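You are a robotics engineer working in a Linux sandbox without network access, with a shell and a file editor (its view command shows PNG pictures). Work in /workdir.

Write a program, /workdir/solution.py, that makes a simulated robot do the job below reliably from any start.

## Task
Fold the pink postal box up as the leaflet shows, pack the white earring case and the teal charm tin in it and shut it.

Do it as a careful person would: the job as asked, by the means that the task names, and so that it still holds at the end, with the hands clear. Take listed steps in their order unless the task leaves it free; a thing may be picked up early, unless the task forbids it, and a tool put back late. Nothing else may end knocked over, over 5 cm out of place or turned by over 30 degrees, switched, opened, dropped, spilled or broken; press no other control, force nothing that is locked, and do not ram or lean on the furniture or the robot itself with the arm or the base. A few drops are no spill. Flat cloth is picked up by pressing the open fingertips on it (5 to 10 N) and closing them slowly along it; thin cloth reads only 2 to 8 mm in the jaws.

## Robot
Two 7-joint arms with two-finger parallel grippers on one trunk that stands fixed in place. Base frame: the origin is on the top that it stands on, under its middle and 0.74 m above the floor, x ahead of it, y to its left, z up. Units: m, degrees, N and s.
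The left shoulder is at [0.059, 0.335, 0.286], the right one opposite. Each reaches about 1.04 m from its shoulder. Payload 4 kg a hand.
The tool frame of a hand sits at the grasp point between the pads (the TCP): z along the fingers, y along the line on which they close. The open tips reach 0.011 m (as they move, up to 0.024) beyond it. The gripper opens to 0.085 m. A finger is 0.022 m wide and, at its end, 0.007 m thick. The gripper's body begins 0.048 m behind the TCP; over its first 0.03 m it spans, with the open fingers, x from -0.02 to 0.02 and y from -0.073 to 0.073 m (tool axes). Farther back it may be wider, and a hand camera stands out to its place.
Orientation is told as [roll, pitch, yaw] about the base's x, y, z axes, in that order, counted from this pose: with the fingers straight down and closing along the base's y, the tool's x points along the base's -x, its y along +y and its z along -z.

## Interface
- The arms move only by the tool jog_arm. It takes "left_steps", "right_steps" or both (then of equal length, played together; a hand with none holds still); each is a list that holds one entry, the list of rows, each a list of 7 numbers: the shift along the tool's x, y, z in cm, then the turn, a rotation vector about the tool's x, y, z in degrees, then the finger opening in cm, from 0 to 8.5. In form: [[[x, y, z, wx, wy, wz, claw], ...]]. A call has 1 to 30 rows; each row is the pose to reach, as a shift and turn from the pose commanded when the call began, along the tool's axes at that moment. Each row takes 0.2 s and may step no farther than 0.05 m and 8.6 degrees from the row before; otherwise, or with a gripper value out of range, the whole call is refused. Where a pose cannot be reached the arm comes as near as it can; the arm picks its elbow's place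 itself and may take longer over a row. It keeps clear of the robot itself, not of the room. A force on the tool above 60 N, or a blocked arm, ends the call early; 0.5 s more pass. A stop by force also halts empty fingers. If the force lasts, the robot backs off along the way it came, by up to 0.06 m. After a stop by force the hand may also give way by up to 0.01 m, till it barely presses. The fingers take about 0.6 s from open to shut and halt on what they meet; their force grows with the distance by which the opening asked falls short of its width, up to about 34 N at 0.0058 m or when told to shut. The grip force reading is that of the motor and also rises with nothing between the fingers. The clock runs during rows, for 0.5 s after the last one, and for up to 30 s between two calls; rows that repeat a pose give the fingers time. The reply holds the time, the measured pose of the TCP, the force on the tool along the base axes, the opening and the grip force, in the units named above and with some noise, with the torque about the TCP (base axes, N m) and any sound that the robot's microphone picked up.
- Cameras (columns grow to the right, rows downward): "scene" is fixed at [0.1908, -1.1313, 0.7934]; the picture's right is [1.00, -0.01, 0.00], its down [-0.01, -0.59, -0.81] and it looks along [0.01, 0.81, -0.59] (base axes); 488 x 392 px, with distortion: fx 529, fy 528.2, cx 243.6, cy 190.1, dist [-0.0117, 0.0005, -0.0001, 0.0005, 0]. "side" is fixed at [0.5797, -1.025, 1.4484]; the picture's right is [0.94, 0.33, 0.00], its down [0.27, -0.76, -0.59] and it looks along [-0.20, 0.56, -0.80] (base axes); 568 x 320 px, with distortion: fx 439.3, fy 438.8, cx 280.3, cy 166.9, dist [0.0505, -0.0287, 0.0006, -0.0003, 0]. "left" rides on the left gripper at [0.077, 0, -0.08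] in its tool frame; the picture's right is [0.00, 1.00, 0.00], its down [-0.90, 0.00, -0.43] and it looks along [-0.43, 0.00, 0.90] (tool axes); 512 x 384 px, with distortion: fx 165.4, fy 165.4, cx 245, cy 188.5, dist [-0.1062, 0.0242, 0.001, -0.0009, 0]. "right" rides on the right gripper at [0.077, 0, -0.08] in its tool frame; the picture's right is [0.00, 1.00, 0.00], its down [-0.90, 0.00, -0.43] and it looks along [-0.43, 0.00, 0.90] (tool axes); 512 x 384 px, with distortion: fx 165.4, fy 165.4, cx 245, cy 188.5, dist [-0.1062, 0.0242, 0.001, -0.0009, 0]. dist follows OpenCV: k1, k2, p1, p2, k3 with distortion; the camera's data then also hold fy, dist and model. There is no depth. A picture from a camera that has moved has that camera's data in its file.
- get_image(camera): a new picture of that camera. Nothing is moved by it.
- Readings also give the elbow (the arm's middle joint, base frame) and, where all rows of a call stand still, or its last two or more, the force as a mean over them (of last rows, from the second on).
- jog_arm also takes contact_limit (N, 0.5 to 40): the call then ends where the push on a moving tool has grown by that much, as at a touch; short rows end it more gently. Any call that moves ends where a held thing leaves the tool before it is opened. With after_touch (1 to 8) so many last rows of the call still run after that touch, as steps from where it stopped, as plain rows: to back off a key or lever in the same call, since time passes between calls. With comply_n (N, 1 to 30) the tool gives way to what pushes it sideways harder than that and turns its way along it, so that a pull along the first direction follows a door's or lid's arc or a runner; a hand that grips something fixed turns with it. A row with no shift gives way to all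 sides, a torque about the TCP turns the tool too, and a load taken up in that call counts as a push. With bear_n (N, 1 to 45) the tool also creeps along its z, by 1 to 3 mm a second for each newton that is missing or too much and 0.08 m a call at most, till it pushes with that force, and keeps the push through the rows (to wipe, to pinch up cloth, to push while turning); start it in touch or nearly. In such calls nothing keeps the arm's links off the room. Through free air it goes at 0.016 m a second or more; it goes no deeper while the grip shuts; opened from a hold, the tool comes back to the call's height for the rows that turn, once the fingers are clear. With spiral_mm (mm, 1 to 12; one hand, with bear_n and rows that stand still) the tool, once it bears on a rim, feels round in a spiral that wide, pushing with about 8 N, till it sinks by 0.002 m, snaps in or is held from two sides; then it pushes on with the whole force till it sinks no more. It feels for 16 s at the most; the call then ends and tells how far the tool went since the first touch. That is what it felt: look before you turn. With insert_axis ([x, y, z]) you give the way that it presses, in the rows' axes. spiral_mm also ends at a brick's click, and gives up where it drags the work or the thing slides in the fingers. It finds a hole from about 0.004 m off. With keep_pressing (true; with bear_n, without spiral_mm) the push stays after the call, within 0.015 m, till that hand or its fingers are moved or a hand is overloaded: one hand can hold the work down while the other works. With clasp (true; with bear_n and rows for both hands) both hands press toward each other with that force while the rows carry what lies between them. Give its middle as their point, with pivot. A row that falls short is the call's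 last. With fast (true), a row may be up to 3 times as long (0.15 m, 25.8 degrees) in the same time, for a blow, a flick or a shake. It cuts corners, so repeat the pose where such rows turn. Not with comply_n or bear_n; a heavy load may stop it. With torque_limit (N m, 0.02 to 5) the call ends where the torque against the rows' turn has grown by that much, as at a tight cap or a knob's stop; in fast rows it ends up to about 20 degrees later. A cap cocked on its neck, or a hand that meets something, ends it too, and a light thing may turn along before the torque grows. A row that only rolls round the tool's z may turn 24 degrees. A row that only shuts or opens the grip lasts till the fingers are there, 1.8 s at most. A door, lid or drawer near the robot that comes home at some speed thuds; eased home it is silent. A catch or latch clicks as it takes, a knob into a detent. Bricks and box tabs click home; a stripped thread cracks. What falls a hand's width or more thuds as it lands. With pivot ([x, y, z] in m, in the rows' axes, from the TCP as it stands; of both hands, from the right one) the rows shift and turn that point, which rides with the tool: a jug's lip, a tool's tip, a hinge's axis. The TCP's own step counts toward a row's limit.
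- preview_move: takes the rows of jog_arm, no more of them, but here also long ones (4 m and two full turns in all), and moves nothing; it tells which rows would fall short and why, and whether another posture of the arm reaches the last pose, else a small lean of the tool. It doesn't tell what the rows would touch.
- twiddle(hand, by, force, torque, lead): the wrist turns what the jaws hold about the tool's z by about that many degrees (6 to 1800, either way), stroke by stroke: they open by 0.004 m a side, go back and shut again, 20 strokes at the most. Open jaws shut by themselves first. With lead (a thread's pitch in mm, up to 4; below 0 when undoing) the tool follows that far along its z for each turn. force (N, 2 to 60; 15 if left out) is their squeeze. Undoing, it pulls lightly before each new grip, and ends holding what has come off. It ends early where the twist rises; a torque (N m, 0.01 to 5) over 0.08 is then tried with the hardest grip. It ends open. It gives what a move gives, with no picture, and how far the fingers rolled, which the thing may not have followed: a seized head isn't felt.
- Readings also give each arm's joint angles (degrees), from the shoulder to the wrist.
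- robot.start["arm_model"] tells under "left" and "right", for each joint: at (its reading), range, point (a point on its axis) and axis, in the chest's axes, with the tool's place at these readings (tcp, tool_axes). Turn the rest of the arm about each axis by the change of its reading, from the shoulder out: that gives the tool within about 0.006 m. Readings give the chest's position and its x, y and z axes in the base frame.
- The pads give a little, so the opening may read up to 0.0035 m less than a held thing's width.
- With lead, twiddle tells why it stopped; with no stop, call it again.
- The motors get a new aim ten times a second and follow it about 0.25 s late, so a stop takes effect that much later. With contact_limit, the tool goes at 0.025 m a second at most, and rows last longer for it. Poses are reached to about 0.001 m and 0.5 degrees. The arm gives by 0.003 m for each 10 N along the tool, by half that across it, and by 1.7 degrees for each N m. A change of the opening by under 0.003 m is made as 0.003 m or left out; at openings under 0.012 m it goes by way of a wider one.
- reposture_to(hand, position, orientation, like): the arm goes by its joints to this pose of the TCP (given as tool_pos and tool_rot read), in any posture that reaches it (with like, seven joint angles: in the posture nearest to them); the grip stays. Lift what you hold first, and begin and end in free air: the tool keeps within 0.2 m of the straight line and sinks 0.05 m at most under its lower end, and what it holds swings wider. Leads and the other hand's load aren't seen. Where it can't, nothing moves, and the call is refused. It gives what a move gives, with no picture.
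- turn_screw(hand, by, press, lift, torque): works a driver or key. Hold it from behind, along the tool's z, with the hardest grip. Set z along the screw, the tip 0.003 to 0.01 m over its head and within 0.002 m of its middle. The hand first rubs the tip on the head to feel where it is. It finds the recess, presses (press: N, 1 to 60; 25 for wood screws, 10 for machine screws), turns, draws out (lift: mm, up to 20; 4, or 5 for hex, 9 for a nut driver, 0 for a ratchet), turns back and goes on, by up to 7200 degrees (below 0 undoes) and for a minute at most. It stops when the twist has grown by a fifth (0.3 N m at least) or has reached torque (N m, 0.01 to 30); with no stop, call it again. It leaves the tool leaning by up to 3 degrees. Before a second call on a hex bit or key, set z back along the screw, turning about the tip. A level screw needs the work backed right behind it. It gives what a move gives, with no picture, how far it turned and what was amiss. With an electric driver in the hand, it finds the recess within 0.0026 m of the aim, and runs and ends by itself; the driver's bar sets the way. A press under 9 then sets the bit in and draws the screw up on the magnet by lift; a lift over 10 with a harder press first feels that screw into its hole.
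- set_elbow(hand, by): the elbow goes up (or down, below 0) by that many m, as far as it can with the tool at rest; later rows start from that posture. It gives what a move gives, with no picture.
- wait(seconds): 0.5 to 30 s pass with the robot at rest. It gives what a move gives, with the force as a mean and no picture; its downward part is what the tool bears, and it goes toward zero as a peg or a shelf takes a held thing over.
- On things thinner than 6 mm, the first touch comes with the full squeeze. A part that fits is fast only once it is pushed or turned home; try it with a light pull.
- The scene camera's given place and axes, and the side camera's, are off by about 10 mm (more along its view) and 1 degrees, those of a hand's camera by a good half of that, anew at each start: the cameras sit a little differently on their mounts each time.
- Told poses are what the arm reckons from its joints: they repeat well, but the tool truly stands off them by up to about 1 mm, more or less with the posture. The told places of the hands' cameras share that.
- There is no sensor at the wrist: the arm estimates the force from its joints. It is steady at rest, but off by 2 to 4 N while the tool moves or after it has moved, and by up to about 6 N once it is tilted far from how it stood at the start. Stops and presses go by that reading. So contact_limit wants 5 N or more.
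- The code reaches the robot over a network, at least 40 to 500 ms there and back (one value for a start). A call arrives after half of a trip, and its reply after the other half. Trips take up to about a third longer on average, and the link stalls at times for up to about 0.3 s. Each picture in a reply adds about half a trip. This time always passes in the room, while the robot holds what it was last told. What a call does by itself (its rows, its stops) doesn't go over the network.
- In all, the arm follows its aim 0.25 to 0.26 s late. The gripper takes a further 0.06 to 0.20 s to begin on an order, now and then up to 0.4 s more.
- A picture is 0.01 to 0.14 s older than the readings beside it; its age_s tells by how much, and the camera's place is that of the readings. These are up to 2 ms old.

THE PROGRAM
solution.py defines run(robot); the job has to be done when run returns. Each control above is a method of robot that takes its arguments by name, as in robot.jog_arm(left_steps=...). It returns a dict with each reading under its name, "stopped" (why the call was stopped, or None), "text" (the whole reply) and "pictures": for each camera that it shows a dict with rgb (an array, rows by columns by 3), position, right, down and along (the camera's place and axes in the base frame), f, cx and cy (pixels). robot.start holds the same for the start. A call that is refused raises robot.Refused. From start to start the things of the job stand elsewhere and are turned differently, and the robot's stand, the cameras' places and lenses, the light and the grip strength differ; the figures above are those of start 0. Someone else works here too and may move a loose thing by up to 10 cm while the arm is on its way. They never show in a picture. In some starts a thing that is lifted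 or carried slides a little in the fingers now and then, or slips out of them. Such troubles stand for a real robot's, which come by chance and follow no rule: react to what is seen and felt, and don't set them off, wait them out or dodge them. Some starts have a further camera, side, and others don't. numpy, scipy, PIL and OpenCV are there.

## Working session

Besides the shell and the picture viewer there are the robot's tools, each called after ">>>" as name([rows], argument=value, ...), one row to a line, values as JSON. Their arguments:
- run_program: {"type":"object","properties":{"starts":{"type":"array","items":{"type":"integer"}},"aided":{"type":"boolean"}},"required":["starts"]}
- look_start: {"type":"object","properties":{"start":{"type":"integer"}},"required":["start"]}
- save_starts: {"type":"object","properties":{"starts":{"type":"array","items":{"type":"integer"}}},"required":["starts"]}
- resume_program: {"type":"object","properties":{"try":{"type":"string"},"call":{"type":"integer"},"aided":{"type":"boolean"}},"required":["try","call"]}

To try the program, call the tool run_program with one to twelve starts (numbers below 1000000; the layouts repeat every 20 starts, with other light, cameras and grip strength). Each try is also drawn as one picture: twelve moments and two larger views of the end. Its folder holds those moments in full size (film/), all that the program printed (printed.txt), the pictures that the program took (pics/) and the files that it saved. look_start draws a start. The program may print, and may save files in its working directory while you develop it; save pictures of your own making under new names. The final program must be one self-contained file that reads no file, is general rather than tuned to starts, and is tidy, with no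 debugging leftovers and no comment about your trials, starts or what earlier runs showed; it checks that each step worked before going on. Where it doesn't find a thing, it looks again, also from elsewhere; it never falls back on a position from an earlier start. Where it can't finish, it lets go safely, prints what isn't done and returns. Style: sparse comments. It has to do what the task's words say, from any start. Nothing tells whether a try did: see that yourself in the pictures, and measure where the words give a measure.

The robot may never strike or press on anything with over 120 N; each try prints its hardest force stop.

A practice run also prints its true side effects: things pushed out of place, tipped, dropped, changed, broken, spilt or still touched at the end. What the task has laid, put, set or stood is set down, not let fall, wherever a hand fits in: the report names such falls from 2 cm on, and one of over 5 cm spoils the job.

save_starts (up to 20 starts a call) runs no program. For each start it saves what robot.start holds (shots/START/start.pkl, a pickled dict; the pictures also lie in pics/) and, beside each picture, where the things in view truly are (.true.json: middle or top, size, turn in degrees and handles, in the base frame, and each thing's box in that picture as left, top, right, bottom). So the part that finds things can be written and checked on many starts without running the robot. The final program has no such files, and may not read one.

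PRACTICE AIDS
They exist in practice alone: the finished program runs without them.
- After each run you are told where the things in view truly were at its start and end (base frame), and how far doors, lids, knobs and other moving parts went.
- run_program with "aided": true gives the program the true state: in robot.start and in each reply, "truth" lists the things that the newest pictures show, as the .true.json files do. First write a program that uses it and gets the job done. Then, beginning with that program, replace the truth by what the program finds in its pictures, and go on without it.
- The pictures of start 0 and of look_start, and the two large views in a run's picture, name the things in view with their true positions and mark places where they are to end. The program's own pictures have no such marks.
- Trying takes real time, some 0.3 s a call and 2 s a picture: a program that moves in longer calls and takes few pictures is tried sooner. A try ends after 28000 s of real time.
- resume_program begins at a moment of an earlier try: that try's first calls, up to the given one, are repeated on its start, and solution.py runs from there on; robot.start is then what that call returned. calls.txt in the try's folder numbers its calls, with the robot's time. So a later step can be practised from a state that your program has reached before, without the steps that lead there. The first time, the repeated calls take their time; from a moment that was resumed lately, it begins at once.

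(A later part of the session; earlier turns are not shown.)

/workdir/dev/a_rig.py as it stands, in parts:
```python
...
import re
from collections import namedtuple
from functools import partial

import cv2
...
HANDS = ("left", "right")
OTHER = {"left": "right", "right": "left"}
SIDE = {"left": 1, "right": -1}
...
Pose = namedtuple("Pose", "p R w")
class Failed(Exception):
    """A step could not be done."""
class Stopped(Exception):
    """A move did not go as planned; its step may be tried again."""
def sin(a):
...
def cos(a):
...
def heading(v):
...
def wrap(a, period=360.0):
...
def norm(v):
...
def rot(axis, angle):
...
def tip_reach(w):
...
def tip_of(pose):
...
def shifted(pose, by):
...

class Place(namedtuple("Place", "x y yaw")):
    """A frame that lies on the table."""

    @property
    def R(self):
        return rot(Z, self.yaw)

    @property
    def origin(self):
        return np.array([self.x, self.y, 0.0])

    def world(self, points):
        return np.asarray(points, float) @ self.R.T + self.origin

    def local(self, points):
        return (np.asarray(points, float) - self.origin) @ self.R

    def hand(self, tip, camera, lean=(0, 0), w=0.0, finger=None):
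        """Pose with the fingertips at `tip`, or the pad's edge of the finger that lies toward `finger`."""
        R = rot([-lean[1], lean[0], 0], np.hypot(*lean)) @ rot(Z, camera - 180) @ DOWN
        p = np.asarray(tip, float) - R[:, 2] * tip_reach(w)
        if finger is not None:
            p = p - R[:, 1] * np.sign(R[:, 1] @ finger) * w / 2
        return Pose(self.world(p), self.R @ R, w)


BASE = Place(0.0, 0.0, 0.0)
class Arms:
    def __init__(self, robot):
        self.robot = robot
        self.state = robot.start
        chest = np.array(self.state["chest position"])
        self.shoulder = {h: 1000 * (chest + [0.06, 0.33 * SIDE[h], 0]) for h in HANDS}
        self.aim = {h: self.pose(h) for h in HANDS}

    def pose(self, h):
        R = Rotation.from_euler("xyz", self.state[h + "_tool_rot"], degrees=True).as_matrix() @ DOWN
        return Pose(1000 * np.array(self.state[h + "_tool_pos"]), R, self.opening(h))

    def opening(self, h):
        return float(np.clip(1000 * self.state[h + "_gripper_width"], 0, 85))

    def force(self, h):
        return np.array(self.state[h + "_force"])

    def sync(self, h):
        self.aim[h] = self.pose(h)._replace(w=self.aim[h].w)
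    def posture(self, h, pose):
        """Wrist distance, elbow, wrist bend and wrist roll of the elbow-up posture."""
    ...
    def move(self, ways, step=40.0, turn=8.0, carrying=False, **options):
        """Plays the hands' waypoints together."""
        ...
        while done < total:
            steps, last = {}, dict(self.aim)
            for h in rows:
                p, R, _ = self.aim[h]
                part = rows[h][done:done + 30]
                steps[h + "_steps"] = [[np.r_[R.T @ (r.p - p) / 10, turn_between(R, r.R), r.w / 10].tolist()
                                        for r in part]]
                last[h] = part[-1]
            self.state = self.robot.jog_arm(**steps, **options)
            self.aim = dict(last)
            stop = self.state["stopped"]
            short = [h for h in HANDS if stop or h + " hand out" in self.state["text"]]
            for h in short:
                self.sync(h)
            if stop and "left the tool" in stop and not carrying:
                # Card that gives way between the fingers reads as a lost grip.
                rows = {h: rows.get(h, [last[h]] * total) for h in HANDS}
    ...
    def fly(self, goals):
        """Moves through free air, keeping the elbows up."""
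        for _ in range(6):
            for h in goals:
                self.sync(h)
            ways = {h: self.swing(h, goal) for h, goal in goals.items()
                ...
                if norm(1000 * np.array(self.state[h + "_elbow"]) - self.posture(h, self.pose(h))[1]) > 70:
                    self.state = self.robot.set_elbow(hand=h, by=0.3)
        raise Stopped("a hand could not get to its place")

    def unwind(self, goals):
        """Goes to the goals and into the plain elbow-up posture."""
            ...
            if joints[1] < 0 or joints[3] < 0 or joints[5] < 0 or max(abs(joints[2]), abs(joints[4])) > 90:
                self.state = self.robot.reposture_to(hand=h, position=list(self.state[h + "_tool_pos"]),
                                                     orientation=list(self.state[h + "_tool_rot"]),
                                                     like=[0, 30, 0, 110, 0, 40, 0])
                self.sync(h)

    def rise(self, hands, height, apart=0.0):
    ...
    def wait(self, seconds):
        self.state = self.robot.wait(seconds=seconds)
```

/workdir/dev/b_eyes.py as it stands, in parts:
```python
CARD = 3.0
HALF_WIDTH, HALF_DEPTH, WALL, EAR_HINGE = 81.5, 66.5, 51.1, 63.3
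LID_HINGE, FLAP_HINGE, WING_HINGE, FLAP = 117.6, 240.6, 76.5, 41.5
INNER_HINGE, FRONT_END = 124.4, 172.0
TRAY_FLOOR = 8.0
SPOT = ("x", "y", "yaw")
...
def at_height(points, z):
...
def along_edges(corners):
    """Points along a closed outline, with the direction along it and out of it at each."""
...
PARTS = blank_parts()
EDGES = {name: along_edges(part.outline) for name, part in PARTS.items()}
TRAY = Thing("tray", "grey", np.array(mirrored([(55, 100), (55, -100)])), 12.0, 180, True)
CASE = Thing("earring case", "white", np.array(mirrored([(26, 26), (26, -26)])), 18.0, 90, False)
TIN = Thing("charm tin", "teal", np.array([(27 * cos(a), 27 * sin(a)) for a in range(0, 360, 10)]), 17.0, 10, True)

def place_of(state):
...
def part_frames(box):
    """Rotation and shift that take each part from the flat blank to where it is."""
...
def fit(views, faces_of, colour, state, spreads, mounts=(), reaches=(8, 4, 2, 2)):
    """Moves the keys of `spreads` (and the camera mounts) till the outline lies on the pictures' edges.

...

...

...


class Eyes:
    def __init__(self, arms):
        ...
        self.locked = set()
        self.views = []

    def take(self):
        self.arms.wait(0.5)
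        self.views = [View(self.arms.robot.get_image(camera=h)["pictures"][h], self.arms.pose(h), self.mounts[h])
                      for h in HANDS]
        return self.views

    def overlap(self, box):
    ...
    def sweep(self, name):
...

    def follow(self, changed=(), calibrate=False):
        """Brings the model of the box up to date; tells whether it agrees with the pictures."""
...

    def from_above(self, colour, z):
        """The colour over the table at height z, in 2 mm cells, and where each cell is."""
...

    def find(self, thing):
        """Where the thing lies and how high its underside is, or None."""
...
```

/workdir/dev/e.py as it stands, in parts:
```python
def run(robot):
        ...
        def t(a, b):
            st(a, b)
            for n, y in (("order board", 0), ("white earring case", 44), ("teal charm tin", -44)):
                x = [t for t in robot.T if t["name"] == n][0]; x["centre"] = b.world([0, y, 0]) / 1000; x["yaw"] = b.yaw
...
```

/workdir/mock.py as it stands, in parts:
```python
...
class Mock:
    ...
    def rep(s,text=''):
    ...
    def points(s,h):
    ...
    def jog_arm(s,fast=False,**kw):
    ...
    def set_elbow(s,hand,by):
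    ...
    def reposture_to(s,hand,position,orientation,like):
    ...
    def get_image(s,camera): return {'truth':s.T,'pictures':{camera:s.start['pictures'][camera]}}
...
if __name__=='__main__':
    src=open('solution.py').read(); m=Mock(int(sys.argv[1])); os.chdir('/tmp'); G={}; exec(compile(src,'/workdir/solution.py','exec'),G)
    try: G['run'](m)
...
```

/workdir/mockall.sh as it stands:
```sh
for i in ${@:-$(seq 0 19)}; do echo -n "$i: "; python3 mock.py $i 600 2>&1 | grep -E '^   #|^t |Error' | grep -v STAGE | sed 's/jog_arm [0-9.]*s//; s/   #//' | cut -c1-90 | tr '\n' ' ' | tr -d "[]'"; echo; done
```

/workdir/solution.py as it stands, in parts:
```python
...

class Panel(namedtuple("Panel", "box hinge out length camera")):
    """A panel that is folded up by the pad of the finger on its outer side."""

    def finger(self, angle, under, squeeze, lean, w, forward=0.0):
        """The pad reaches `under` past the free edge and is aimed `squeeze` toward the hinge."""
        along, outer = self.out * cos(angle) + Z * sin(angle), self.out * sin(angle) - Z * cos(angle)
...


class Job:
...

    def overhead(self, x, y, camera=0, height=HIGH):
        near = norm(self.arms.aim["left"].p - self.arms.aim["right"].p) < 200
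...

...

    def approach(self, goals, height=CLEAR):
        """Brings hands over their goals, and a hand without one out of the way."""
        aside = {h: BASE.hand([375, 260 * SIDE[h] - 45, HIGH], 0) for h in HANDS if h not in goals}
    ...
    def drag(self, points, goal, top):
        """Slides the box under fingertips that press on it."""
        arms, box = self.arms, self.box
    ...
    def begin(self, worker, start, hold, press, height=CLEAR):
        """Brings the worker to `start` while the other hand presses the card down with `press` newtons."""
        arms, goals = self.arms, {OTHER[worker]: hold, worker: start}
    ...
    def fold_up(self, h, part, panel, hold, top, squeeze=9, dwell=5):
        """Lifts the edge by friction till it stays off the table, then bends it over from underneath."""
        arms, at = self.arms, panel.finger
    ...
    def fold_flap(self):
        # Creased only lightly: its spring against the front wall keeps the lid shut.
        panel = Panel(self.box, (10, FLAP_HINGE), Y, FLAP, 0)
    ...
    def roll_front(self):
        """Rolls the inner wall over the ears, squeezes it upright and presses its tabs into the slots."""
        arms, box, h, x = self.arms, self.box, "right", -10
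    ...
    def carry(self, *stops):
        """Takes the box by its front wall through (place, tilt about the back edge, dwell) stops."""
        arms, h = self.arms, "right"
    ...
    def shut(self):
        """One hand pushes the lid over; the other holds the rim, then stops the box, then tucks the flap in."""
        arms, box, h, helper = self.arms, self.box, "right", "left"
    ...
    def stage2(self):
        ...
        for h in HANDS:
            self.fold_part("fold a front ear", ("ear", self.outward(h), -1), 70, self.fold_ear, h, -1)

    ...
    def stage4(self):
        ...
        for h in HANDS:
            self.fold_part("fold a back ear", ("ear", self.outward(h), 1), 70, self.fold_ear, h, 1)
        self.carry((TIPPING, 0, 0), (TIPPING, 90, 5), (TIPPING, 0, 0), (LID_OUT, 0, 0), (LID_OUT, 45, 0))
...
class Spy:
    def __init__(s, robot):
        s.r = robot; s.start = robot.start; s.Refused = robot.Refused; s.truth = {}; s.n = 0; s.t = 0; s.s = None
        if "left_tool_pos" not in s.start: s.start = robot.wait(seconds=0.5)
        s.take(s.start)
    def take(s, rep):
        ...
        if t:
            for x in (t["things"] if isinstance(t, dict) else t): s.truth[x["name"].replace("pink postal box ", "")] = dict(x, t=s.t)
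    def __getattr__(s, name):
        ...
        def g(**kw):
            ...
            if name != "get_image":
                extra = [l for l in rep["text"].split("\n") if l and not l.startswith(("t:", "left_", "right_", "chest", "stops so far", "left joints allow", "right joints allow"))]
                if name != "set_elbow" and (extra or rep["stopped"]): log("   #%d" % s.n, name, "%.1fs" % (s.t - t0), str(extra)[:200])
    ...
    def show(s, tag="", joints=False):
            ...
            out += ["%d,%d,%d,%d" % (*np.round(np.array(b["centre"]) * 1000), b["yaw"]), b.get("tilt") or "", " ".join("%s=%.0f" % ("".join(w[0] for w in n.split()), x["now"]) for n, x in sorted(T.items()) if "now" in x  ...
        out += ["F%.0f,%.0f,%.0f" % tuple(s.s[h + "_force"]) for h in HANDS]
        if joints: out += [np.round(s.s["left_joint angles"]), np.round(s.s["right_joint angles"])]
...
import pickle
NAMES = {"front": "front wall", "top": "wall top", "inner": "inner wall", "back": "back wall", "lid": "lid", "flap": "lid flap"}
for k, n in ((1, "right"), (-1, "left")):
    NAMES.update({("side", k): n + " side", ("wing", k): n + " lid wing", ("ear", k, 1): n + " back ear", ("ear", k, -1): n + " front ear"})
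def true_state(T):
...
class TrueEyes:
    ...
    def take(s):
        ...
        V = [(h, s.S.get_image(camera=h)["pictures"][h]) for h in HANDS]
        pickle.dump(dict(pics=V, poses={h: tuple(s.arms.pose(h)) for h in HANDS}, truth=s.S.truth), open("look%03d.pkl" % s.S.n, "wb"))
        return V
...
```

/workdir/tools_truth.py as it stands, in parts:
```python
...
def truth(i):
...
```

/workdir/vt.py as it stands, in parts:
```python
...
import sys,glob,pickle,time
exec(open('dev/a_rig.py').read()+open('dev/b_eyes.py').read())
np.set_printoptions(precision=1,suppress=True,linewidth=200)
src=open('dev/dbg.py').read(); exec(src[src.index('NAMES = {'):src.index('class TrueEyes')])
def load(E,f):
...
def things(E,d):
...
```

```bash
cd /workdir && mkdir -p old && cp -r dev old/dev_ctx4 && python3 - <<'E'
s=open('dev/a_rig.py').read()
s=s.replace("from collections import namedtuple\n","from collections import namedtuple\nfrom contextlib import suppress\n")
s=s.replace('''class Place(namedtuple("Place", "x y yaw")):''','''def clearance(pose, points):
    """Least distance from the points to the fingers, the gripper's body and the wrist."""
    q = (points - pose.p) @ pose.R
    q[:, 1] = abs(q[:, 1])
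    blocks = (((-11, pose.w / 2, -36), (11, pose.w / 2 + 13, tip_reach(pose.w))),
              ((-21, 0, -110), (21, 73, -36)), ((-60, 0, -300), (105, 45, -76)))
    return min(np.linalg.norm(q - np.clip(q, *block), axis=1).min() for block in blocks)


class Place(namedtuple("Place", "x y yaw")):''')
s=s.replace('''    def hand(self, tip, camera''','''    def near(self, other, distance, angle=180, period=360):
        return norm(self.origin - other.origin) <= distance and abs(wrap(self.yaw - other.yaw, period)) <= angle

    def hand(self, tip, camera''')
s=s.replace('''        self.aim = {h: self.pose(h) for h in HANDS}

''','''        self.aim = {h: self.pose(h) for h in HANDS}
        self.clicks = 0

    def call(self, control, **arguments):
        try:
            self.state = getattr(self.robot, control)(**arguments)
        except self.robot.Refused as refusal:
            raise Stopped(refusal) from refusal
        self.clicks += "".join(re.findall("heard: .*", self.state["text"])).count("click")

''')
s=s.replace("self.state = self.robot.jog_arm(**steps, **options)",'self.call("jog_arm", **steps, **options)')
s=s.replace("self.state = self.robot.set_elbow(hand=h, by=0.3)",'self.call("set_elbow", hand=h, by=0.3)')
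s=s.replace('''self.state = self.robot.reposture_to(hand=h, position=list(self.state[h + "_tool_pos"]),
                                                     orientation=list(self.state[h + "_tool_rot"]),
                                                     like=[0, 30, 0, 110, 0, 40, 0])''','''self.call("reposture_to", hand=h, position=list(self.state[h + "_tool_pos"]),
                          orientation=list(self.state[h + "_tool_rot"]), like=[0, 30, 0, 110, 0, 40, 0])''')
s=s.replace("self.state = self.robot.wait(seconds=seconds)",'''self.call("wait", seconds=seconds)

    def check_grip(self, h, width, name):
        if abs(self.opening(h) - width) > 3.5:
            raise Stopped(f"the {name} is not between the fingers")

    def let_go(self):
        """Sets down what a hand carries, releases what it grips and lifts both hands."""
        for h in HANDS:
            self.sync(h)
            width = self.opening(h)
            if width > self.aim[h].w + 3:
                with suppress(Stopped):
                    if width > 40:
                        self.move({h: shifted(self.aim[h], Z * (7 - tip_of(self.aim[h])[2]))}, contact_limit=8)
                with suppress(Stopped):
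                    self.move({h: [self.aim[h]._replace(w=min(width + 14, 85))] * 3})
        with suppress(Stopped):
            self.rise(HANDS, 110)''')
s=s.replace('''    def force(self, h):
        return np.array(self.state[h + "_force"])

''','')
open('dev/a_rig.py','w').write(s)

s=open('dev/b_eyes.py').read()
s=s.replace('''        self.views = []

    def take(self):''','''        self.things = {}
        self.views = []

    def take(self, hands=HANDS):''').replace('''self.mounts[h])
                      for h in HANDS]''','''self.mounts[h])
                      for h in hands]''')
a=s.index('    def follow(self'); b=s.index('    def from_above')
s=s[:a]+'''    def follow(self, changed=(), guesses=({},), calibrate=False):
        """Brings the model of the box up to date; tells whether it agrees with the pictures."""
        known = dict(self.box)
        mounts = self.mounts.values() if calibrate else ()
        for lost in (False, True):
            if lost:
                self.search()
            self.box.update(max(guesses, key=lambda guess: self.overlap({**self.box, **guess})))
            for reaches in ((10, 6, 3), (4, 2, 2)):
                for name in changed:
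                    self.sweep(name)
                loose = {name: 5.0 for name in PARTS if name not in self.locked and self.box[name] > 3}
                spreads = dict(loose, x=30.0, y=30.0, yaw=10.0)
                if (agreement := fit(self.views, box_faces, "pink", self.box, spreads, mounts, reaches)) < 0.2:
                    break
            if agreement > 0.62:
                return True
            self.box.update(known)
            for mount in mounts:
                mount[:] = 0
        return False

'''+s[b:]
a=s.index('    def find(self')
s=s[:a]+'''    def ground(self, place):
        """Height of what a small thing at this place lies on."""
        on_tray = (abs(self.things[TRAY.name].local(place.origin)[:2]) < TRAY.outline.max(0)).all()
        return TRAY_FLOOR if on_tray else CARD / 2

    def find(self, thing):
        """Notes where the thing lies; tells whether it is seen."""
        z = thing.height + (thing is not TRAY) * TRAY_FLOOR * 0.6
        layer, cells = self.from_above(thing.colour, z)
        if thing is CASE:
            layer *= self.from_above("grey", z)[0]
        half = int(np.linalg.norm(thing.outline, axis=1).max() / 2) + 10
        guesses = []
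        for yaw in range(0, thing.period, 10):
            inside = np.zeros((2 * half + 1,) * 2, np.float32)
            cv2.fillPoly(inside, [np.round(thing.outline @ rot(Z, yaw)[:2, :2].T / 2 + half).astype(np.int32)], 1)
            around = cv2.dilate(inside, cv2.getStructuringElement(cv2.MORPH_ELLIPSE, (15, 15))) - inside
            score = cv2.filter2D(layer, -1, inside / inside.sum() - around / around.sum())
            guesses.append((score.max(), Place(*cells.reshape(-1, 3)[score.argmax(), :2], yaw)))
        guess = max(guesses)[1]
        state = dict(guess._asdict(), z=0.0 if thing is TRAY else self.ground(guess))
        spreads = dict(x=20.0, y=20.0, yaw=10.0)
        seen = fit(self.views, partial(thing_faces, thing), thing.colour, state, spreads, reaches=(5, 3, 2)) > 0.55
        if seen:
            self.things[thing.name] = place_of(state)
        return seen

    def obstacles(self, thing):
        """Points on the box and on the other thing to pack."""
        other = TIN if thing is CASE else CASE
        place = self.things[other.name]
        rim = along_edges(at_height(other.outline, self.ground(place) + other.height))[0]
        edges = [EDGES[name][0] @ R.T + shift for name, (R, shift) in part_frames(self.box).items()]
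        return np.concatenate(edges + [place.world(rim)])
'''
s=s.replace('''                if (agreement := fit(self.views, box_faces, "pink", self.box, spreads, mounts, reaches)) < 0.2:
                    break
''','''                agreement = fit(self.views, box_faces, "pink", self.box, spreads, mounts, reaches)
''')
open('dev/b_eyes.py','w').write(s)
E
cat > dev/c_job.py <<'E'


CLEAR, HIGH = 75.0, 185.0
TRAY_ASIDE = Place(290, 240, 90)
TURNING = Place(250, -100, 90)
FRONT_OUT = Place(275, 0, 90)
HALF_TURNED = Place(260, 20, 180)
LID_OUT = Place(197, 0, -90)
TIPPING = Place(200, -40, -135)
CLOSING = Place(250, -100, -103)
SLOTS = {CASE.name: 33, TIN.name: -33}
LATCHED = {"front": 90, "top": 82, "inner": 98, ("side", 1): 89, ("side", -1): 89, ("ear", 1, -1): 90, ("ear", -1, -1): 90}
RESTS = ({"tipped": 0}, {"tipped": 1})


def lid_at(back, lid, flap):
    return {"back": back, "lid": lid, "flap": flap, ("wing", 1): 85, ("wing", -1): 85}


class Panel(namedtuple("Panel", "box hinge out length camera")):
    """A panel that is folded up by the pad of the finger on its outer side."""

    def finger(self, angle, under, squeeze, lean, w, forward=0.0):
        """The pad reaches `under` past the free edge and is aimed `squeeze` toward the hinge."""
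        along, outer = self.out * cos(angle) + Z * sin(angle), self.out * sin(angle) - Z * cos(angle)
        pad = self.out * sin(lean) + Z * cos(lean) if angle < 90 - lean else along
        tip = np.r_[self.hinge, CARD / 2] + along * (self.length - squeeze) + outer * CARD / 2 - pad * under
        tip[2] = max(tip[2], 14 * sin(lean) - 2.9)
        leans = self.out[:2] * lean + forward * np.array([cos(self.camera), sin(self.camera)])
        return self.box.hand(tip, self.camera, leans, w, self.out)


class Job:
    def __init__(self, robot):
        self.arms = Arms(robot)
        self.eyes = Eyes(self.arms)
        self.attempt = 0
        self.box_home = self.tray_home = None

    @property
    def box(self):
        return place_of(self.eyes.box)

    @property
    def tray(self):
        tray, midway = self.eyes.things[TRAY.name], (self.tray_home.yaw + TRAY_ASIDE.yaw) / 2
        return tray._replace(yaw=midway + wrap(tray.yaw - midway, TRAY.period))

    def outward(self, h):
        return SIDE[h] * int(np.sign(self.box.R[1, 0]))

    def repeat(self, action, look, done, tries=4):
        """Acts and looks till the step is done."""
        for attempt in range(tries + 1):
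            self.attempt = attempt
            if done():
                return
            if attempt == tries:
                raise Failed(f"it did not work in {tries} attempts")
            try:
                action()
            except Stopped as stop:
                print(f"Interrupted: {stop}")
                self.arms.let_go()
            look()

    # Looking

    def overhead(self, x, y, camera=0, height=HIGH):
        near = norm(self.arms.aim["left"].p - self.arms.aim["right"].p) < 200
        self.arms.rise(HANDS, HIGH - 15, apart=45 * near)
        self.arms.fly({h: BASE.hand([x, y + 105 * SIDE[h], height], camera, (-4, 0)) for h in HANDS})
        return self.eyes.take()

    def survey(self):
        """Finds the flat blank and calibrates the hand cameras on it."""
        for height in (HIGH, HIGH + 50, HIGH + 100):
            views = self.overhead(290, 0, 0, height)
            self.eyes.search()
            self.eyes.views = views + self.overhead(290, 20, -85, height) + self.overhead(290, -20, 85, height)
            if self.eyes.follow(calibrate=True):
                return
        raise Failed("the blank was not found")

    def seek(self, name, x, y, seen):
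        x, y = np.clip(x, 265, 450), np.clip(y, -90, 120)
        for spot in ((x, y), (x + 40, y / 2, -35, HIGH + 40), (300, 100, 35, HIGH + 70), (330, -70, 0, HIGH + 70)):
            with suppress(Stopped):
                self.overhead(*spot)
                if seen():
                    return
        raise Failed(f"the {name} was not found")

    def look(self, *changed, guesses=({},)):
        x, y, _ = self.box.world([0, 60, 0])
        self.seek("box", max(x + 60, 305), y, lambda: self.eyes.follow(changed, guesses))

    def find(self, thing, expected):
        self.seek(thing.name, expected.x, expected.y, lambda: self.eyes.find(thing))

    # Moving the tray and the box

    def approach(self, goals, height=CLEAR):
        """Brings hands over their goals, and a hand without one out of the way."""
        aside = {h: BASE.hand([375, 260 * SIDE[h] - 45, HIGH], 0) for h in HANDS if h not in goals}
        self.arms.fly({**aside, **{h: shifted(pose, Z * (height - tip_of(pose)[2])) for h, pose in goals.items()}})

    def tray_way(self, goal):
        start, delay = self.tray, 0.4 * (goal == TRAY_ASIDE)
        return [Place(*(start + np.subtract(goal, start) * [f, f, np.clip(1.4 * f - delay, 0, 1)]))
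                for f in np.linspace(0, 1, 15)]

    def slide_tray(self, goal):
        arms, h, way = self.arms, "left", self.tray_way(goal)

        def grip(place, y, z=TRAY_FLOOR + 0.7, w=0):
            return place.hand([-52.5, y, z], -90, w=w)

        y = max(np.roll((0, -35, 35, -70, 70), self.attempt // 2),
                key=lambda y: min(256, *(arms.posture(h, grip(place, y))[0] for place in way)))
        self.approach({h: grip(way[0], y, w=20)}, 55)
        arms.move({h: grip(way[0], y, w=20)}, contact_limit=15)
        arms.move({h: [grip(way[0], y)] * 3})
        arms.check_grip(h, 6, "tray's rim")
        arms.move({h: [grip(place, y) for place in way]}, step=15, turn=6, carrying=True)
        arms.move({h: [grip(goal, y, w=20)] * 3 + [grip(goal, y, CLEAR, 20)]})

    def move_tray(self, goal):
        self.repeat(lambda: self.slide_tray(goal), lambda: self.find(TRAY, goal),
                    lambda: self.tray.near(goal, 15, 8, TRAY.period), 6)

    def drag(self, points, goal, top):
        """Slides the box under fingertips that press on it."""
        arms, box = self.arms, self.box
        change = np.subtract(goal, box)
        change[2] = wrap(change[2])

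        def press(h, f, z):
            place = Place(*(box + 1.15 * f * change))
            return BASE.hand(place.world([*points[h][:2], top + z]), (f - 0.5) * change[2], (10, 0))

        self.approach({h: press(h, 0, 0) for h in points})
        arms.move({h: press(h, 0, 6) for h in points}, contact_limit=15)
        arms.move({h: press(h, 0, -2) for h in points}, step=4)
        arms.move({h: [press(h, f, -2) for f in np.linspace(0, 1, 10)] for h in points}, step=12)
        self.eyes.box.update(zip(SPOT, box + 0.85 * change))
        arms.rise(points, CLEAR)

    def is_flat(self):
        return max(self.eyes.box[part] for part in PARTS) < 15

    def drag_blank(self):
        box = self.box
        turn = wrap(FRONT_OUT.yaw - box.yaw)
        if abs(turn) < 4 or not self.is_flat():
            self.drag({"left": (0, 0)}, FRONT_OUT._replace(yaw=box.yaw), CARD)
        elif box.x < TURNING.x - 15 or box.y < TURNING.y - 15:
            self.drag({"left": (0, 0)}, Place(TURNING.x + 10, max(box.y, TURNING.y + 10), box.yaw), CARD)
        else:
            across = box.R.T @ rot(Z, -turn / 2) @ Y
            self.drag({h: 95 * SIDE[h] * across for h in HANDS}, FRONT_OUT, CARD)

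    def bring_blank(self, slack=2):
        self.repeat(self.drag_blank, self.look,
                    lambda: self.box.near(FRONT_OUT, 10 * slack, 4 * slack if self.is_flat() else 30), 10)

    def carry(self, *stops):
        """Takes the box by its front wall through (place, tilt about the back edge, dwell) stops."""
        arms, box, h = self.arms, self.eyes.box, "right"

        def grip(at, z=24, w=0):
            place = Place(*at[:3])
            pose, R = place.hand([0, -EAR_HINGE, z], 180, w=w), rot(place.R[:, 0], -at[3])
            hinge = place.world([0, HALF_DEPTH, CARD / 2])
            return Pose(hinge + R @ (pose.p - hinge), R @ pose.R, w)

        at = np.array([*self.box, box["tipped"] * box["back"]])
        above = grip(at, CLEAR, 36)
        self.approach({h: above}, tip_of(above)[2] + box["back"] / 2)
        arms.move({h: [above, grip(at, w=36)]}, contact_limit=15)
        arms.move({h: [grip(at)] * 3})
        arms.check_grip(h, 9.5, "front wall")
        for place, tilt, dwell in stops:
            change = np.array([*place, tilt]) - at
            change[2] = wrap(change[2] - 45) + 45
            steps = np.linspace(0, 1, 2 + int(norm(change[2:]) / 6.5))
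            arms.move({h: [grip(at + f * change) for f in steps]}, step=15, carrying=True)
            at = at + change
            box.update(zip(SPOT, at))
            if dwell:
                arms.wait(dwell)
        arms.move({h: [grip(at, w=36)] * 3 + [grip(at, CLEAR, 36)]}, step=20)

    def bring_box(self, place, tipped=0):
        """Stands the box at the place, on its floor or tipped back onto its lid."""
        def carry():
            turning = abs(wrap(place.yaw - self.box.yaw)) > 120
            self.carry((self.box, 0, 0), *[(HALF_TURNED, 0, 0)] * int(turning), (place, 0, 0),
                       (place, tipped * (self.eyes.box["back"] + 3), 0))

        self.repeat(carry, lambda: self.look(guesses=RESTS),
                    lambda: self.box.near(place, 15, 7) and self.eyes.box["tipped"] == tipped)

    # Folding

    def holder(self, h, x, y, camera, lean=12):
        k = self.outward(h)
        return self.box.hand([k * x, y, CARD + 1], camera, (k * lean, 0))

    def begin(self, worker, start, hold, press, height=CLEAR):
        """Brings the worker to `start` while the other hand presses the card down with `press` newtons."""
        arms, goals = self.arms, {OTHER[worker]: hold, worker: start}
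        self.approach(goals, height)
        arms.move({h: shifted(pose, Z * 8) for h, pose in goals.items()}, contact_limit=15)
        arms.move({OTHER[worker]: shifted(hold, -Z * press / 3), worker: start}, step=4)

    def fold_up(self, h, part, panel, hold, top, squeeze=9, dwell=5):
        """Lifts the edge by friction till it stays off the table, then bends it over from underneath."""
        arms, at = self.arms, panel.finger
        low = max(15, self.eyes.box[part] - 15)
        if low > 15:
            self.begin(h, at(low, 12, -4, 15, 40, 3), hold, 25, panel.length + 25)
        else:
            squeeze += (0, 2, -1.5, 4, 1)[self.attempt]
            self.begin(h, at(0, 2, -8, 6, 60), hold, 25)
            lift = [at(a, 1 if a else 2, squeeze * (1 - a / 200), 6, 60) for a in (*range(0, 71, 10), 60, 50)]
            arms.move({h: lift}, step=panel.length / 9)
            arms.move({h: [at(40, 3, -7, 10, 60), at(20, 6, -7, 15, 45, 3), at(low, 12, -4, 15, 40, 3)]})
        arms.move({h: [at(a, 12, 2.5 * (a < 60), 14 + a / 16, 30, 7) for a in np.linspace(low + 10, top, 13)]})
        arms.wait(dwell)
        arms.move({h: [at(a, 6, 0, 20, 40, 7) for a in np.linspace(top - 15, top - 70, 5)]})
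        if top < 130:
            arms.move({h: at(top - 70, 6, -12, 20, 40, 7)})
        arms.rise(HANDS, panel.length + 25)

    def fold_side(self, h):
        k = self.outward(h)
        panel = Panel(self.box, (k * HALF_WIDTH, -25), k * X, WALL, -90)
        self.fold_up(h, ("side", k), panel, self.holder(OTHER[h], 25, 30, -90), 145)

    def fold_front(self):
        panel = Panel(self.box, (-10, -HALF_DEPTH), -Y, FRONT_END - HALF_DEPTH, 180)
        self.fold_up("right", "front", panel, self.holder("left", 28, 50, 180, 15), 97, 7, 3)

    def fold_wing(self, h):
        k = self.outward(h)
        panel = Panel(self.box, (k * WING_HINGE, 188), k * X, FLAP, 90)
        self.fold_up(h, ("wing", k), panel, self.holder(OTHER[h], 40, 143, 90, 16), 147)

    def fold_flap(self):
        # Creased only lightly: its spring against the front wall keeps the lid shut.
        panel = Panel(self.box, (10, FLAP_HINGE), Y, FLAP, 0)
        self.fold_up("right", "flap", panel, self.holder("left", 30, 143, 180, 20), 120, dwell=1)

    def fold_ear(self, h, end):
        arms, k = self.arms, self.outward(h)
        up, inward = np.array([k * cos(86), 0, sin(86)]), np.array([-k * sin(86), 0, cos(86)])
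        corner = np.array([k * HALF_WIDTH, end * EAR_HINGE, CARD / 2])

        def at(angle, gap=0.0, radius=36.0, height=14.0):
            along, outer = end * Y * cos(angle) + inward * sin(angle), end * Y * sin(angle) - inward * cos(angle)
            gap += CARD / 2 + 11 * abs(sin(angle)) + 13 * abs(cos(angle))
            return self.box.hand(corner + up * height + along * radius + outer * gap, 90 * end, (k * 4, end * 4))

        self.begin(h, at(0, 14), self.holder(OTHER[h], 25, 45 if end < 0 else -25, 90 * end), 18)
        arms.move({h: [at(a) for a in range(3, 154, 15)]})
        arms.wait(4)
        way = [at(a) for a in range(135, 44, -15)]
        if end < 0:
            # The side is still loose and sags: stand it up again.
            way += [at(0, 15)] + [at(0, gap, -20, 30) for gap in (15, -5, -5, 8)]
        arms.move({h: way}, step=25)
        arms.rise(HANDS, CLEAR)

    def fold(self, part, least, ready, action, *arguments):
        def look():
            self.look(part, guesses=RESTS)
            ready()

        ready()
        self.repeat(lambda: action(*arguments), look, lambda: self.eyes.box[part] > least - 2 * self.attempt, 5)

    def roll_front(self):
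        """Rolls the inner wall over the ears, squeezes it upright and presses its tabs into the slots."""
        arms, box, h, x = self.arms, self.box, "right", -10

        def roll(angle, lean, wall=88):
            top = np.array([x, -HALF_DEPTH - WALL * cos(wall), CARD / 2 + WALL * sin(wall)])
            gap = np.interp(angle, (-30, 30, 90), (14, 6, 2))
            tip = top + rot(X, -0.45 * angle) @ [0, 0, 6.8] + rot(X, -angle) @ [0, -gap, 32]
            w = (tip[1] + 70) / cos(lean)
            return box.hand(tip, 180, (0, -lean), w if w > 18 else 0, Y)

        first = roll(-62, 42, 28)
        self.begin(h, shifted(first, -30 * box.R[:, 1]), self.holder("left", 28, 50, 180, 15), 25, 115)
        arms.move({h: [first, roll(-40, 42, 48), roll(-15, 42, 68), roll(5, 42, 82), roll(25, 42)]}, step=10)
        arms.move({h: [roll(*at) for at in zip(range(45, 151, 15), (42, 40, 37, 34, 30, 24, 17, 9))]}, step=6)
        arms.move({h: [box.hand([x, y, z], 180, w=34, finger=Y) for y, z in ((-37, 10), (-36, 4.5))]}, step=4)
        for y, w in ((-54, 26), (-56, 20), (-58, 12), (-60, 0), (-63, 0)):
            arms.move({h: [box.hand([x, y, 5], 180, w=w)] * 2})
        for y in (-64, -66, -62, -67):
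            if arms.opening(h) > 10.5:
                arms.move({h: [box.hand([x, y, 5], 180)] * 6})
        squeezed = 7 < arms.opening(h) < 16
        arms.move({h: [box.hand([x, -EAR_HINGE, z], 180, w=30 if squeezed else 70) for z in (7, 7, 7, 70)]}, step=20)
        if squeezed:
            arms.move({h: [box.hand([0, -EAR_HINGE, 62], 180)] * 3})
            arms.move({h: box.hand([0, -EAR_HINGE, 49], 180)}, step=4)
        arms.rise(HANDS, CLEAR)

    def raise_back(self):
        self.carry((self.box, 0, 0), (TIPPING, 0, 0), (TIPPING, 90, 5), (TIPPING, 0, 0), (LID_OUT, 0, 0), (LID_OUT, 45, 0))

    # Packing and shutting

    def put_in(self, thing):
        arms, eyes, box, h = self.arms, self.eyes, self.box, "left"
        item, width = eyes.things[thing.name], np.ptp(thing.outline[:, 0])
        slot = Place(*box.world([SLOTS[thing.name], 2, 0])[:2], box.yaw)
        obstacles, wide = eyes.obstacles(thing), width + 16

        def grip(place, z, camera, lean, w=width - 8):
            leans = lean * cos(camera), lean * sin(camera)
            return BASE.hand([place.x, place.y, z + 7], camera, leans, width)._replace(w=w)

        def merit(choice):
            low, high = (grip(item, z, *choice, wide) for z in (eyes.ground(item), CLEAR))
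            room = min(8, clearance(low, obstacles), clearance(high, obstacles))
            return 20 * arms.reaches(h, low) + room - abs(wrap(choice[0])) / 90 - abs(choice[1] - 16) / 15

        cameras = item.yaw + np.arange(0, 360, thing.period)
        camera, lean = max(((camera, lean) for camera in cameras for lean in (-20, 0, 16, 26)), key=merit)
        self.approach({h: grip(item, 0, camera, lean, wide)}, 85)
        eyes.take([h])
        if not eyes.find(thing) or not eyes.things[thing.name].near(item, 10, 8, thing.period):
            raise Stopped(f"the {thing.name} is no longer where it was")
        item = eyes.things[thing.name]
        arms.move({h: grip(item, 50, camera, lean, wide)}, step=20)
        arms.move({h: grip(item, eyes.ground(item), camera, lean, wide)}, contact_limit=12)
        arms.move({h: [grip(item, eyes.ground(item), camera, lean)] * 3})
        arms.check_grip(h, width, thing.name)
        arms.move({h: grip(item, 66, camera, lean)}, step=20, carrying=True)
        arms.fly({h: grip(slot, 66, slot.yaw, lean)})
        arms.check_grip(h, width, thing.name)
        arms.move({h: grip(slot, CARD - 1, slot.yaw, lean)}, carrying=True, contact_limit=12)
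        arms.move({h: [grip(slot, CARD - 1, slot.yaw, lean, width + 8)] * 2})
        arms.rise([h], 95)

    def is_packed(self, thing):
        x, y, _ = self.box.local(self.eyes.things[thing.name].origin)
        return abs(x - SLOTS[thing.name]) < 8 and abs(y) < 16

    def push_lid(self):
        """One hand pushes the lid over; the other holds the rim, then stops the box, then tucks the flap in."""
        arms, box, h, helper = self.arms, self.box, "right", "left"

        def push(wall, lid, radius, gap=0.0, lean=44):
            angle, lean = wall + lid, lean - lid / 3.5
            gap += CARD / 2 + 11 * abs(sin(angle + lean))
            hinge = np.array([20, HALF_DEPTH + WALL * cos(wall), CARD / 2 + WALL * sin(wall)])
            return box.hand(hinge + rot(X, angle) @ [0, radius, -gap], 90, (lid / 6, lean))

        def rim(x, y, z, lean=27):
            return box.hand([x, y, z], 90, (lean / 4 - 13, -lean))

        wall = min(self.eyes.box["back"], 42) - 4
        self.approach({h: push(wall, 0, 190, 40, 30), helper: rim(-10, -66, 55)}, HIGH - 10)
        arms.fly({h: push(wall, 0, 190, 40, 30), helper: rim(-10, -66, 85)})
        arms.fly({h: push(wall, 0, 45, 30), helper: rim(-10, -66, 63)})
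        arms.move({helper: rim(-10, -66, 48)}, step=4)
        arms.move({h: [push(wall, 15, 30 + wall / 4) for wall in (30, 40, 50, 60, 75, 90)]
                   + [push(90, 35, 56), push(90, 48, 60)]}, step=10)
        arms.move({helper: [rim(-10, -66, 60), rim(15, -85, 56), rim(15, -82, 42), rim(15, -78, 42)]}, step=10)
        arms.move({h: push(90, 63, 64)}, step=6)
        arms.move({helper: [rim(-10, -100, 50), rim(-40, -105, 55, 8), rim(-40, -100, 76, 8)]}, step=20)
        arms.move({helper: [rim(-40, *at) for at in ((-88, 72, 8), (-78, 62, 8), (-66, 59, 12), (-58, 58, 18),
                                                     (-58, 54, 18))]}, step=5)
        arms.move({h: [push(90, lid, 43 + lid / 3) for lid in (70, 77)]}, step=4, contact_limit=25)
        arms.move({helper: [rim(-40, -61, 61, 18), rim(-40, -105, 76, 18)]}, step=10)
        arms.move({h: [push(90, 84, 71), push(90, 90, 74, -5)]}, step=3, contact_limit=25)
        arms.wait(5)
        arms.rise(HANDS, CLEAR)

    def look_at_lid(self):
        ajar = [lid_at(back, lid, 62) for back in (40, 52, 65, 90) for lid in (0, 20, 40, 60)]
        self.look("lid", guesses=[lid_at(90, 92, 88), *ajar])

    # The steps of the job

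    def lay_out(self):
        self.arms.unwind({h: BASE.hand([400, 190 * SIDE[h], 250], 0) for h in HANDS})
        self.survey()
        self.find(TRAY, FRONT_OUT._replace(x=330, y=100))
        tray = self.eyes.things[TRAY.name]
        facing = heading(self.arms.shoulder["left"] - tray.origin) % 360
        self.box_home, self.tray_home = self.box, tray._replace(yaw=facing + wrap(tray.yaw - facing, TRAY.period))
        self.move_tray(TRAY_ASIDE)
        self.bring_blank(slack=1)
        self.survey()

    def fold_sides(self):
        for h in HANDS:
            self.fold(("side", self.outward(h)), 79, self.bring_blank, self.fold_side, h)
        for h in HANDS:
            self.fold(("ear", self.outward(h), -1), 74, self.bring_blank, self.fold_ear, h, -1)

    def lock_front(self):
        def look():
            if self.arms.clicks > clicks:
                self.eyes.box.update(LATCHED)
                self.eyes.locked.update(LATCHED)
                self.look()
            else:
                self.look("front", guesses=[dict(front=front, top=a, inner=a) for front in (45, 65, 88) for a in (4, 30, 55, 88)])

        self.fold("front", 32, self.bring_blank, self.fold_front)
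        clicks = self.arms.clicks
        self.repeat(self.roll_front, look, lambda: self.eyes.locked)

    def fold_back(self):
        box, ready = self.eyes.box, partial(self.bring_box, LID_OUT)
        ready()
        for h in HANDS:
            self.fold(("ear", self.outward(h), 1), 76, ready, self.fold_ear, h, 1)
        guesses = [dict(rest, back=back) for rest in RESTS for back in (0, 20, 42, 55)]
        self.repeat(self.raise_back, lambda: self.look("back", guesses=guesses), lambda: box["back"] > 34)

    def fold_lid(self):
        ready = partial(self.bring_box, LID_OUT, tipped=1)
        ready()
        for h in HANDS:
            self.fold(("wing", self.outward(h)), 80, ready, self.fold_wing, h)
        self.fold("flap", 52, ready, self.fold_flap)

    def pack(self):
        def look():
            self.look(guesses=RESTS)
            for thing in (CASE, TIN):
                if not (self.eyes.find(thing) and self.is_packed(thing)):
                    self.find(thing, self.eyes.things.get(thing.name, self.tray))

        def put_next_in():
            if self.box.near(CLOSING, 40, 20):
                self.put_in(TIN if self.is_packed(CASE) else CASE)
            else:
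                self.bring_box(CLOSING)

        self.bring_box(CLOSING)
        look()
        self.repeat(put_next_in, look, lambda: self.is_packed(CASE) and self.is_packed(TIN), 10)

    def shut(self):
        def push_lid():
            if not self.box.near(CLOSING, 30, 14):
                self.bring_box(CLOSING)
            self.push_lid()

        self.repeat(push_lid, self.look_at_lid, lambda: self.eyes.box["back"] + self.eyes.box["lid"] > 174)

    def return_tray(self):
        rim = along_edges(at_height(TRAY.outline, 0))[0]

        def gap(box):
            swept = box.local(np.concatenate([place.world(rim) for place in self.tray_way(self.tray_home)]))
            return np.linalg.norm(np.maximum(abs(swept[:, :2]) - (HALF_WIDTH, HALF_DEPTH), 0), axis=1).min()

        def make_room():
            way = [Place(x, y, self.box.yaw) for x, y, _ in np.linspace(self.box, self.box_home, 12)]
            self.drag({"left": (0, 0)}, max(way, key=lambda box: min(gap(box), 40)), WALL + 1)

        self.find(TRAY, self.tray)
        self.repeat(make_room, self.look_at_lid, lambda: gap(self.box) > 20 or self.box.near(self.box_home, 15))
        self.move_tray(self.tray_home)
        self.look_at_lid()
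        self.shut()


def run(robot):
    job = Job(robot)
    steps = [("lay the blank out", job.lay_out),
             ("fold the sides and the front ears", job.fold_sides),
             ("fold and lock the front wall", job.lock_front),
             ("fold the back ears and the back wall", job.fold_back),
             ("fold the lid's wings and flap", job.fold_lid),
             ("pack the case and the tin", job.pack),
             ("shut the lid", job.shut),
             ("put the tray back and check the lid", job.return_tray)]
    for k, (_, step) in enumerate(steps):
        try:
            step()
        except (Failed, Stopped) as trouble:
            job.arms.let_go()
            print(f"Gave up, as {trouble}. Not done: {'; '.join(name for name, _ in steps[k:])}.")
            return
    print("The box is folded, packed and shut.")
E
cat > dev/dbg.py <<'E'

import builtins, time, sys, pickle
_LOG = open("log.txt", "w")
np.set_printoptions(precision=1, suppress=True, linewidth=200)
def log(*a): builtins.print(*a, file=_LOG, flush=True)
def print(*a): log("   # PRINT", *a); builtins.print(*a)
def caller():
    f = sys._getframe(2); first = None
    while f:
        if isinstance(f.f_locals.get("self"), Job): return "%s+%d" % (f.f_code.co_name, f.f_lineno - f.f_code.co_firstlineno)
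        f = f.f_back
    return ""
class Spy:
    def __init__(s, robot):
        s.r = robot; s.start = robot.start; s.Refused = robot.Refused; s.truth = {}; s.n = 0; s.t = 0; s.s = None; s.pics = []
        s.mock = type(robot).__name__ == "Mock"
        if "left_tool_pos" not in s.start: s.start = robot.wait(seconds=0.5)
        s.take(s.start)
    def take(s, rep):
        if "left_tool_pos" in rep: s.s = rep; s.t = rep["t"]
        t = rep.get("truth")
        if t:
            for x in (t["things"] if isinstance(t, dict) else t): s.truth[x["name"].replace("pink postal box ", "")] = dict(x, t=s.t)
    def __getattr__(s, name):
        f = getattr(s.r, name)
        def g(**kw):
            t0 = s.t; rep = f(**kw); s.n += 1; s.take(rep); who = caller()
            if name != "get_image":
                extra = [l for l in rep["text"].split("\n") if l and not l.startswith(("t:", "left_", "right_", "chest", "stops so far", "left joints allow", "right joints allow"))]
                if name != "set_elbow" and (extra or rep["stopped"]): log("   #%d" % s.n, who, str(extra)[:200])
                if not who.startswith(("overhead", "approach")) and name != "set_elbow": s.show(who)
            else: s.pics.append((kw["camera"], rep["pictures"][kw["camera"]]))
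            return rep
        return g
    last = {}
    def changed(s, n, v):
        if np.abs(s.last.get(n, 0) - v).max() < 1.5: return False
        s.last[n] = v; return True
    def show(s, tag=""):
        T = s.truth; out = ["#%d" % s.n, tag]
        for n in ("pink postal box", *THING.values()):
            if n in T:
                b = T[n]; v = np.r_[np.round(np.array(b["centre"]) * 1000), b["yaw"], b.get("tilt") or 0]
                if s.changed(n, v): out.append(n.split()[-1] + "(%d,%d,%d,%d,%d)" % tuple(v))
        out += ["%s=%.0f" % ("".join(w[0] for w in n.split()), x["now"]) for n, x in sorted(T.items()) if "now" in x and s.changed(n, x["now"])]
        out += ["F%.0f,%.0f,%.0f" % tuple(s.s[h + "_force"]) + (" w%.1f" % (1000 * s.s[h + "_gripper_width"])) * (s.s[h + "_gripper_width"] > .002) for h in HANDS]
        log(*out)

NAMES = {"front": "front wall", "top": "wall top", "inner": "inner wall", "back": "back wall", "lid": "lid", "flap": "lid flap"}
for k, n in ((1, "right"), (-1, "left")):
    NAMES.update({("side", k): n + " side", ("wing", k): n + " lid wing", ("ear", k, 1): n + " back ear", ("ear", k, -1): n + " front ear"})
def true_state(T):
    b = T["pink postal box"]; st = {k: T.get(n, {}).get("now", 0.0) for k, n in NAMES.items()}
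    tilt = b.get("tilt") or 0; tilt = tilt if tilt > 5 else 0
    if tilt: tilt = st["back"]
    c = 1000 * np.array(b["centre"]); yaw = b["yaw"]
    if not tilt and "back wall" in T and "front wall" in T:
        P = [(PARTS[k].outline[[0, -1]].mean(0), 1000 * np.array(T[NAMES[k]]["pivot"])) for k in PARTS if k != "floor" and k[0] not in ("ear", "wing") and NAMES[k] in T and T[NAMES[k]]["t"] == b["t"] and (PARTS[k].parent == "floor" or abs(st[PARTS[k].parent]) + abs(st.get(PARTS[PARTS[k].parent].parent, 0)) < 3)] + [(np.zeros(3), c)]
        a, w = (np.array([p[i][0] + 1j * p[i][1] for p in P]) for i in (0, 1)); r = ((w - w.mean()) * (a - a.mean()).conj()).sum(); r /= abs(r)
        o = w.mean() - r * a.mean(); c = np.array([o.real, o.imag, 0]); yaw = np.degrees(np.angle(r))
    c = c - rot(Z, yaw) @ Y * 66.5 * (1 - cos(tilt))
    return dict(st, x=c[0], y=c[1], yaw=yaw, tipped=int(tilt > 0))
THING = {"tray": "order board", "earring case": "white earring case", "charm tin": "teal charm tin"}
def short(k): return k if isinstance(k, str) else k[0][0] + "".join("+" if i > 0 else "-" for i in k[1:])
def true_place(T, thing): b = T[THING[thing.name]]; return Place(1000 * b["centre"][0], 1000 * b["centre"][1], b["yaw"])
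#END
_fit = fit
def fit(*a, **k):
    fit.last = _fit(*a, **k); return fit.last
_Eyes = Eyes
class Eyes(_Eyes):
    def take(s, hands=HANDS):
        S = s.arms.robot
        if S.mock: return []
        S.pics = []; V = super().take(hands)
        pickle.dump(dict(pics=S.pics, poses={h: tuple(s.arms.pose(h)) for h in HANDS}, truth=S.truth, box=s.box, mounts=s.mounts, locked=s.locked, things={k: tuple(v) for k, v in s.things.items()}), open("look%03d.pkl" % S.n, "wb"))
        return V
    def search(s):
        S = s.arms.robot
        if not S.mock: log("   search"); super().search()
        elif not s.things: s.box.update(true_state(S.truth))
    def follow(s, changed=(), guesses=({},), calibrate=False):
        S = s.arms.robot
        if S.mock:
            for c in changed: s.box[c] = {"back": 40, "lid": 92}.get(c, 85)
            if "back" in changed: s.box["tipped"] = 1
            if "lid" in changed: s.box["back"] = 90
            if s.box["y"] < -50: s.box["tipped"] = 0
            if len(guesses) > 2 and "front" in changed: s.locked.update(LATCHED); s.box.update(LATCHED)
            return True
        ok = super().follow(changed, guesses, calibrate); B = s.box; out = ["#%d LOOK t=%.0f" % (S.n, S.t), "" if ok else "LOST", "a%.2f" % fit.last, "(%.0f,%.0f,%.0f)" % place_of(B)]
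        if "pink postal box" in S.truth:
            T = true_state(S.truth)
            out += ["err %.1f,%.1f,%.1f" % (B["x"] - T["x"], B["y"] - T["y"], wrap(B["yaw"] - T["yaw"]))] + ["%s:%.0f/%.0f" % (short(k), B[k], T[k]) for k in NAMES if abs(B[k] - T[k]) > 6 or k in changed]
        else: out += ["%s:%.0f" % (short(k), B[k]) for k in changed]
        log(*out, *(s.mounts.values() if calibrate else ())); return ok
    def find(s, thing):
        S = s.arms.robot
        if S.mock: s.things[thing.name] = true_place(S.truth, thing); return True
        ok = super().find(thing); out = ["#%d FIND" % S.n, thing.name, "a%.2f" % fit.last, "(%.0f,%.0f,%.0f)" % s.things[thing.name] if ok else "none"]
        if ok and THING[thing.name] in S.truth:
            d = np.subtract(s.things[thing.name], true_place(S.truth, thing)); out.append("err %.1f,%.1f,%.1f" % (d[0], d[1], wrap(d[2], thing.period) * (thing is not TIN)))
        log(*out); return ok
_Job = Job
class Job(_Job):
    def put(s, n, p, yaw):
        x = [t for t in s.arms.robot.r.T if t["name"] == n][0]; x["centre"] = p / 1000; x["yaw"] = yaw
    def slide_tray(s, b):
        super().slide_tray(b)
        if s.arms.robot.mock:
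            for n, y in zip(THING.values(), (0, 44, -44)): s.put(n, b.world([0, y, 0]), b.yaw)
    def put_in(s, thing):
        super().put_in(thing)
        if s.arms.robot.mock: s.put(THING[thing.name], s.box.world([SLOTS[thing.name], 0, 0]), s.box.yaw)
_run = run
def run(robot): _run(Spy(robot))
def resumed(robot, mounts, box_home, tray_home):
    S = Spy(robot); J = Job(S); E = J.eyes
    for h, m in zip(HANDS, mounts): E.mounts[h][:] = m
    S.get_image(camera="scene"); S.get_image(camera="left"); S.get_image(camera="right")
    E.box.update(true_state(S.truth)); E.things = {t.name: true_place(S.truth, t) for t in (TRAY, CASE, TIN) if THING[t.name] in S.truth}
    if E.box["inner"] > 90: E.box.update(LATCHED); E.locked.update(LATCHED)
    J.box_home, J.tray_home = Place(*box_home), Place(*tray_home)
    return S, J
E
cat > mk.sh <<'E'
# sh mk.sh [e|final]
case "$1" in
 final) cat dev/a_rig.py dev/b_eyes.py dev/c_job.py > solution.py;;
 e) cat dev/a_rig.py dev/b_eyes.py dev/c_job.py dev/dbg.py dev/e.py > solution.py;;
 *) cat dev/a_rig.py dev/b_eyes.py dev/c_job.py dev/dbg.py > solution.py;;
esac
E
sed -i "s/src.index('class TrueEyes')/src.index('#END')/" vt.py
sed -i "s/exec(compile(src,'\/workdir\/solution.py','exec'),G)/exec(compile(src,'\/workdir\/solution.py','exec'),G); G['Arms'].check_grip=lambda *a:None/" mock.py
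sh mk.sh; time sh mockall.sh 0 5 13 15
```

```text
0: t 2.6999999999999997 TypeError: cant multiply sequence by non-int of type numpy.bool 
5: t 2.6999999999999997 TypeError: cant multiply sequence by non-int of type numpy.bool 
13: t 2.6999999999999997 TypeError: cant multiply sequence by non-int of type numpy.bool 
15: t 2.6999999999999997 TypeError: cant multiply sequence by non-int of type numpy.bool 
real	0m1.703s
user	0m2.333s
sys	0m0.178s
```

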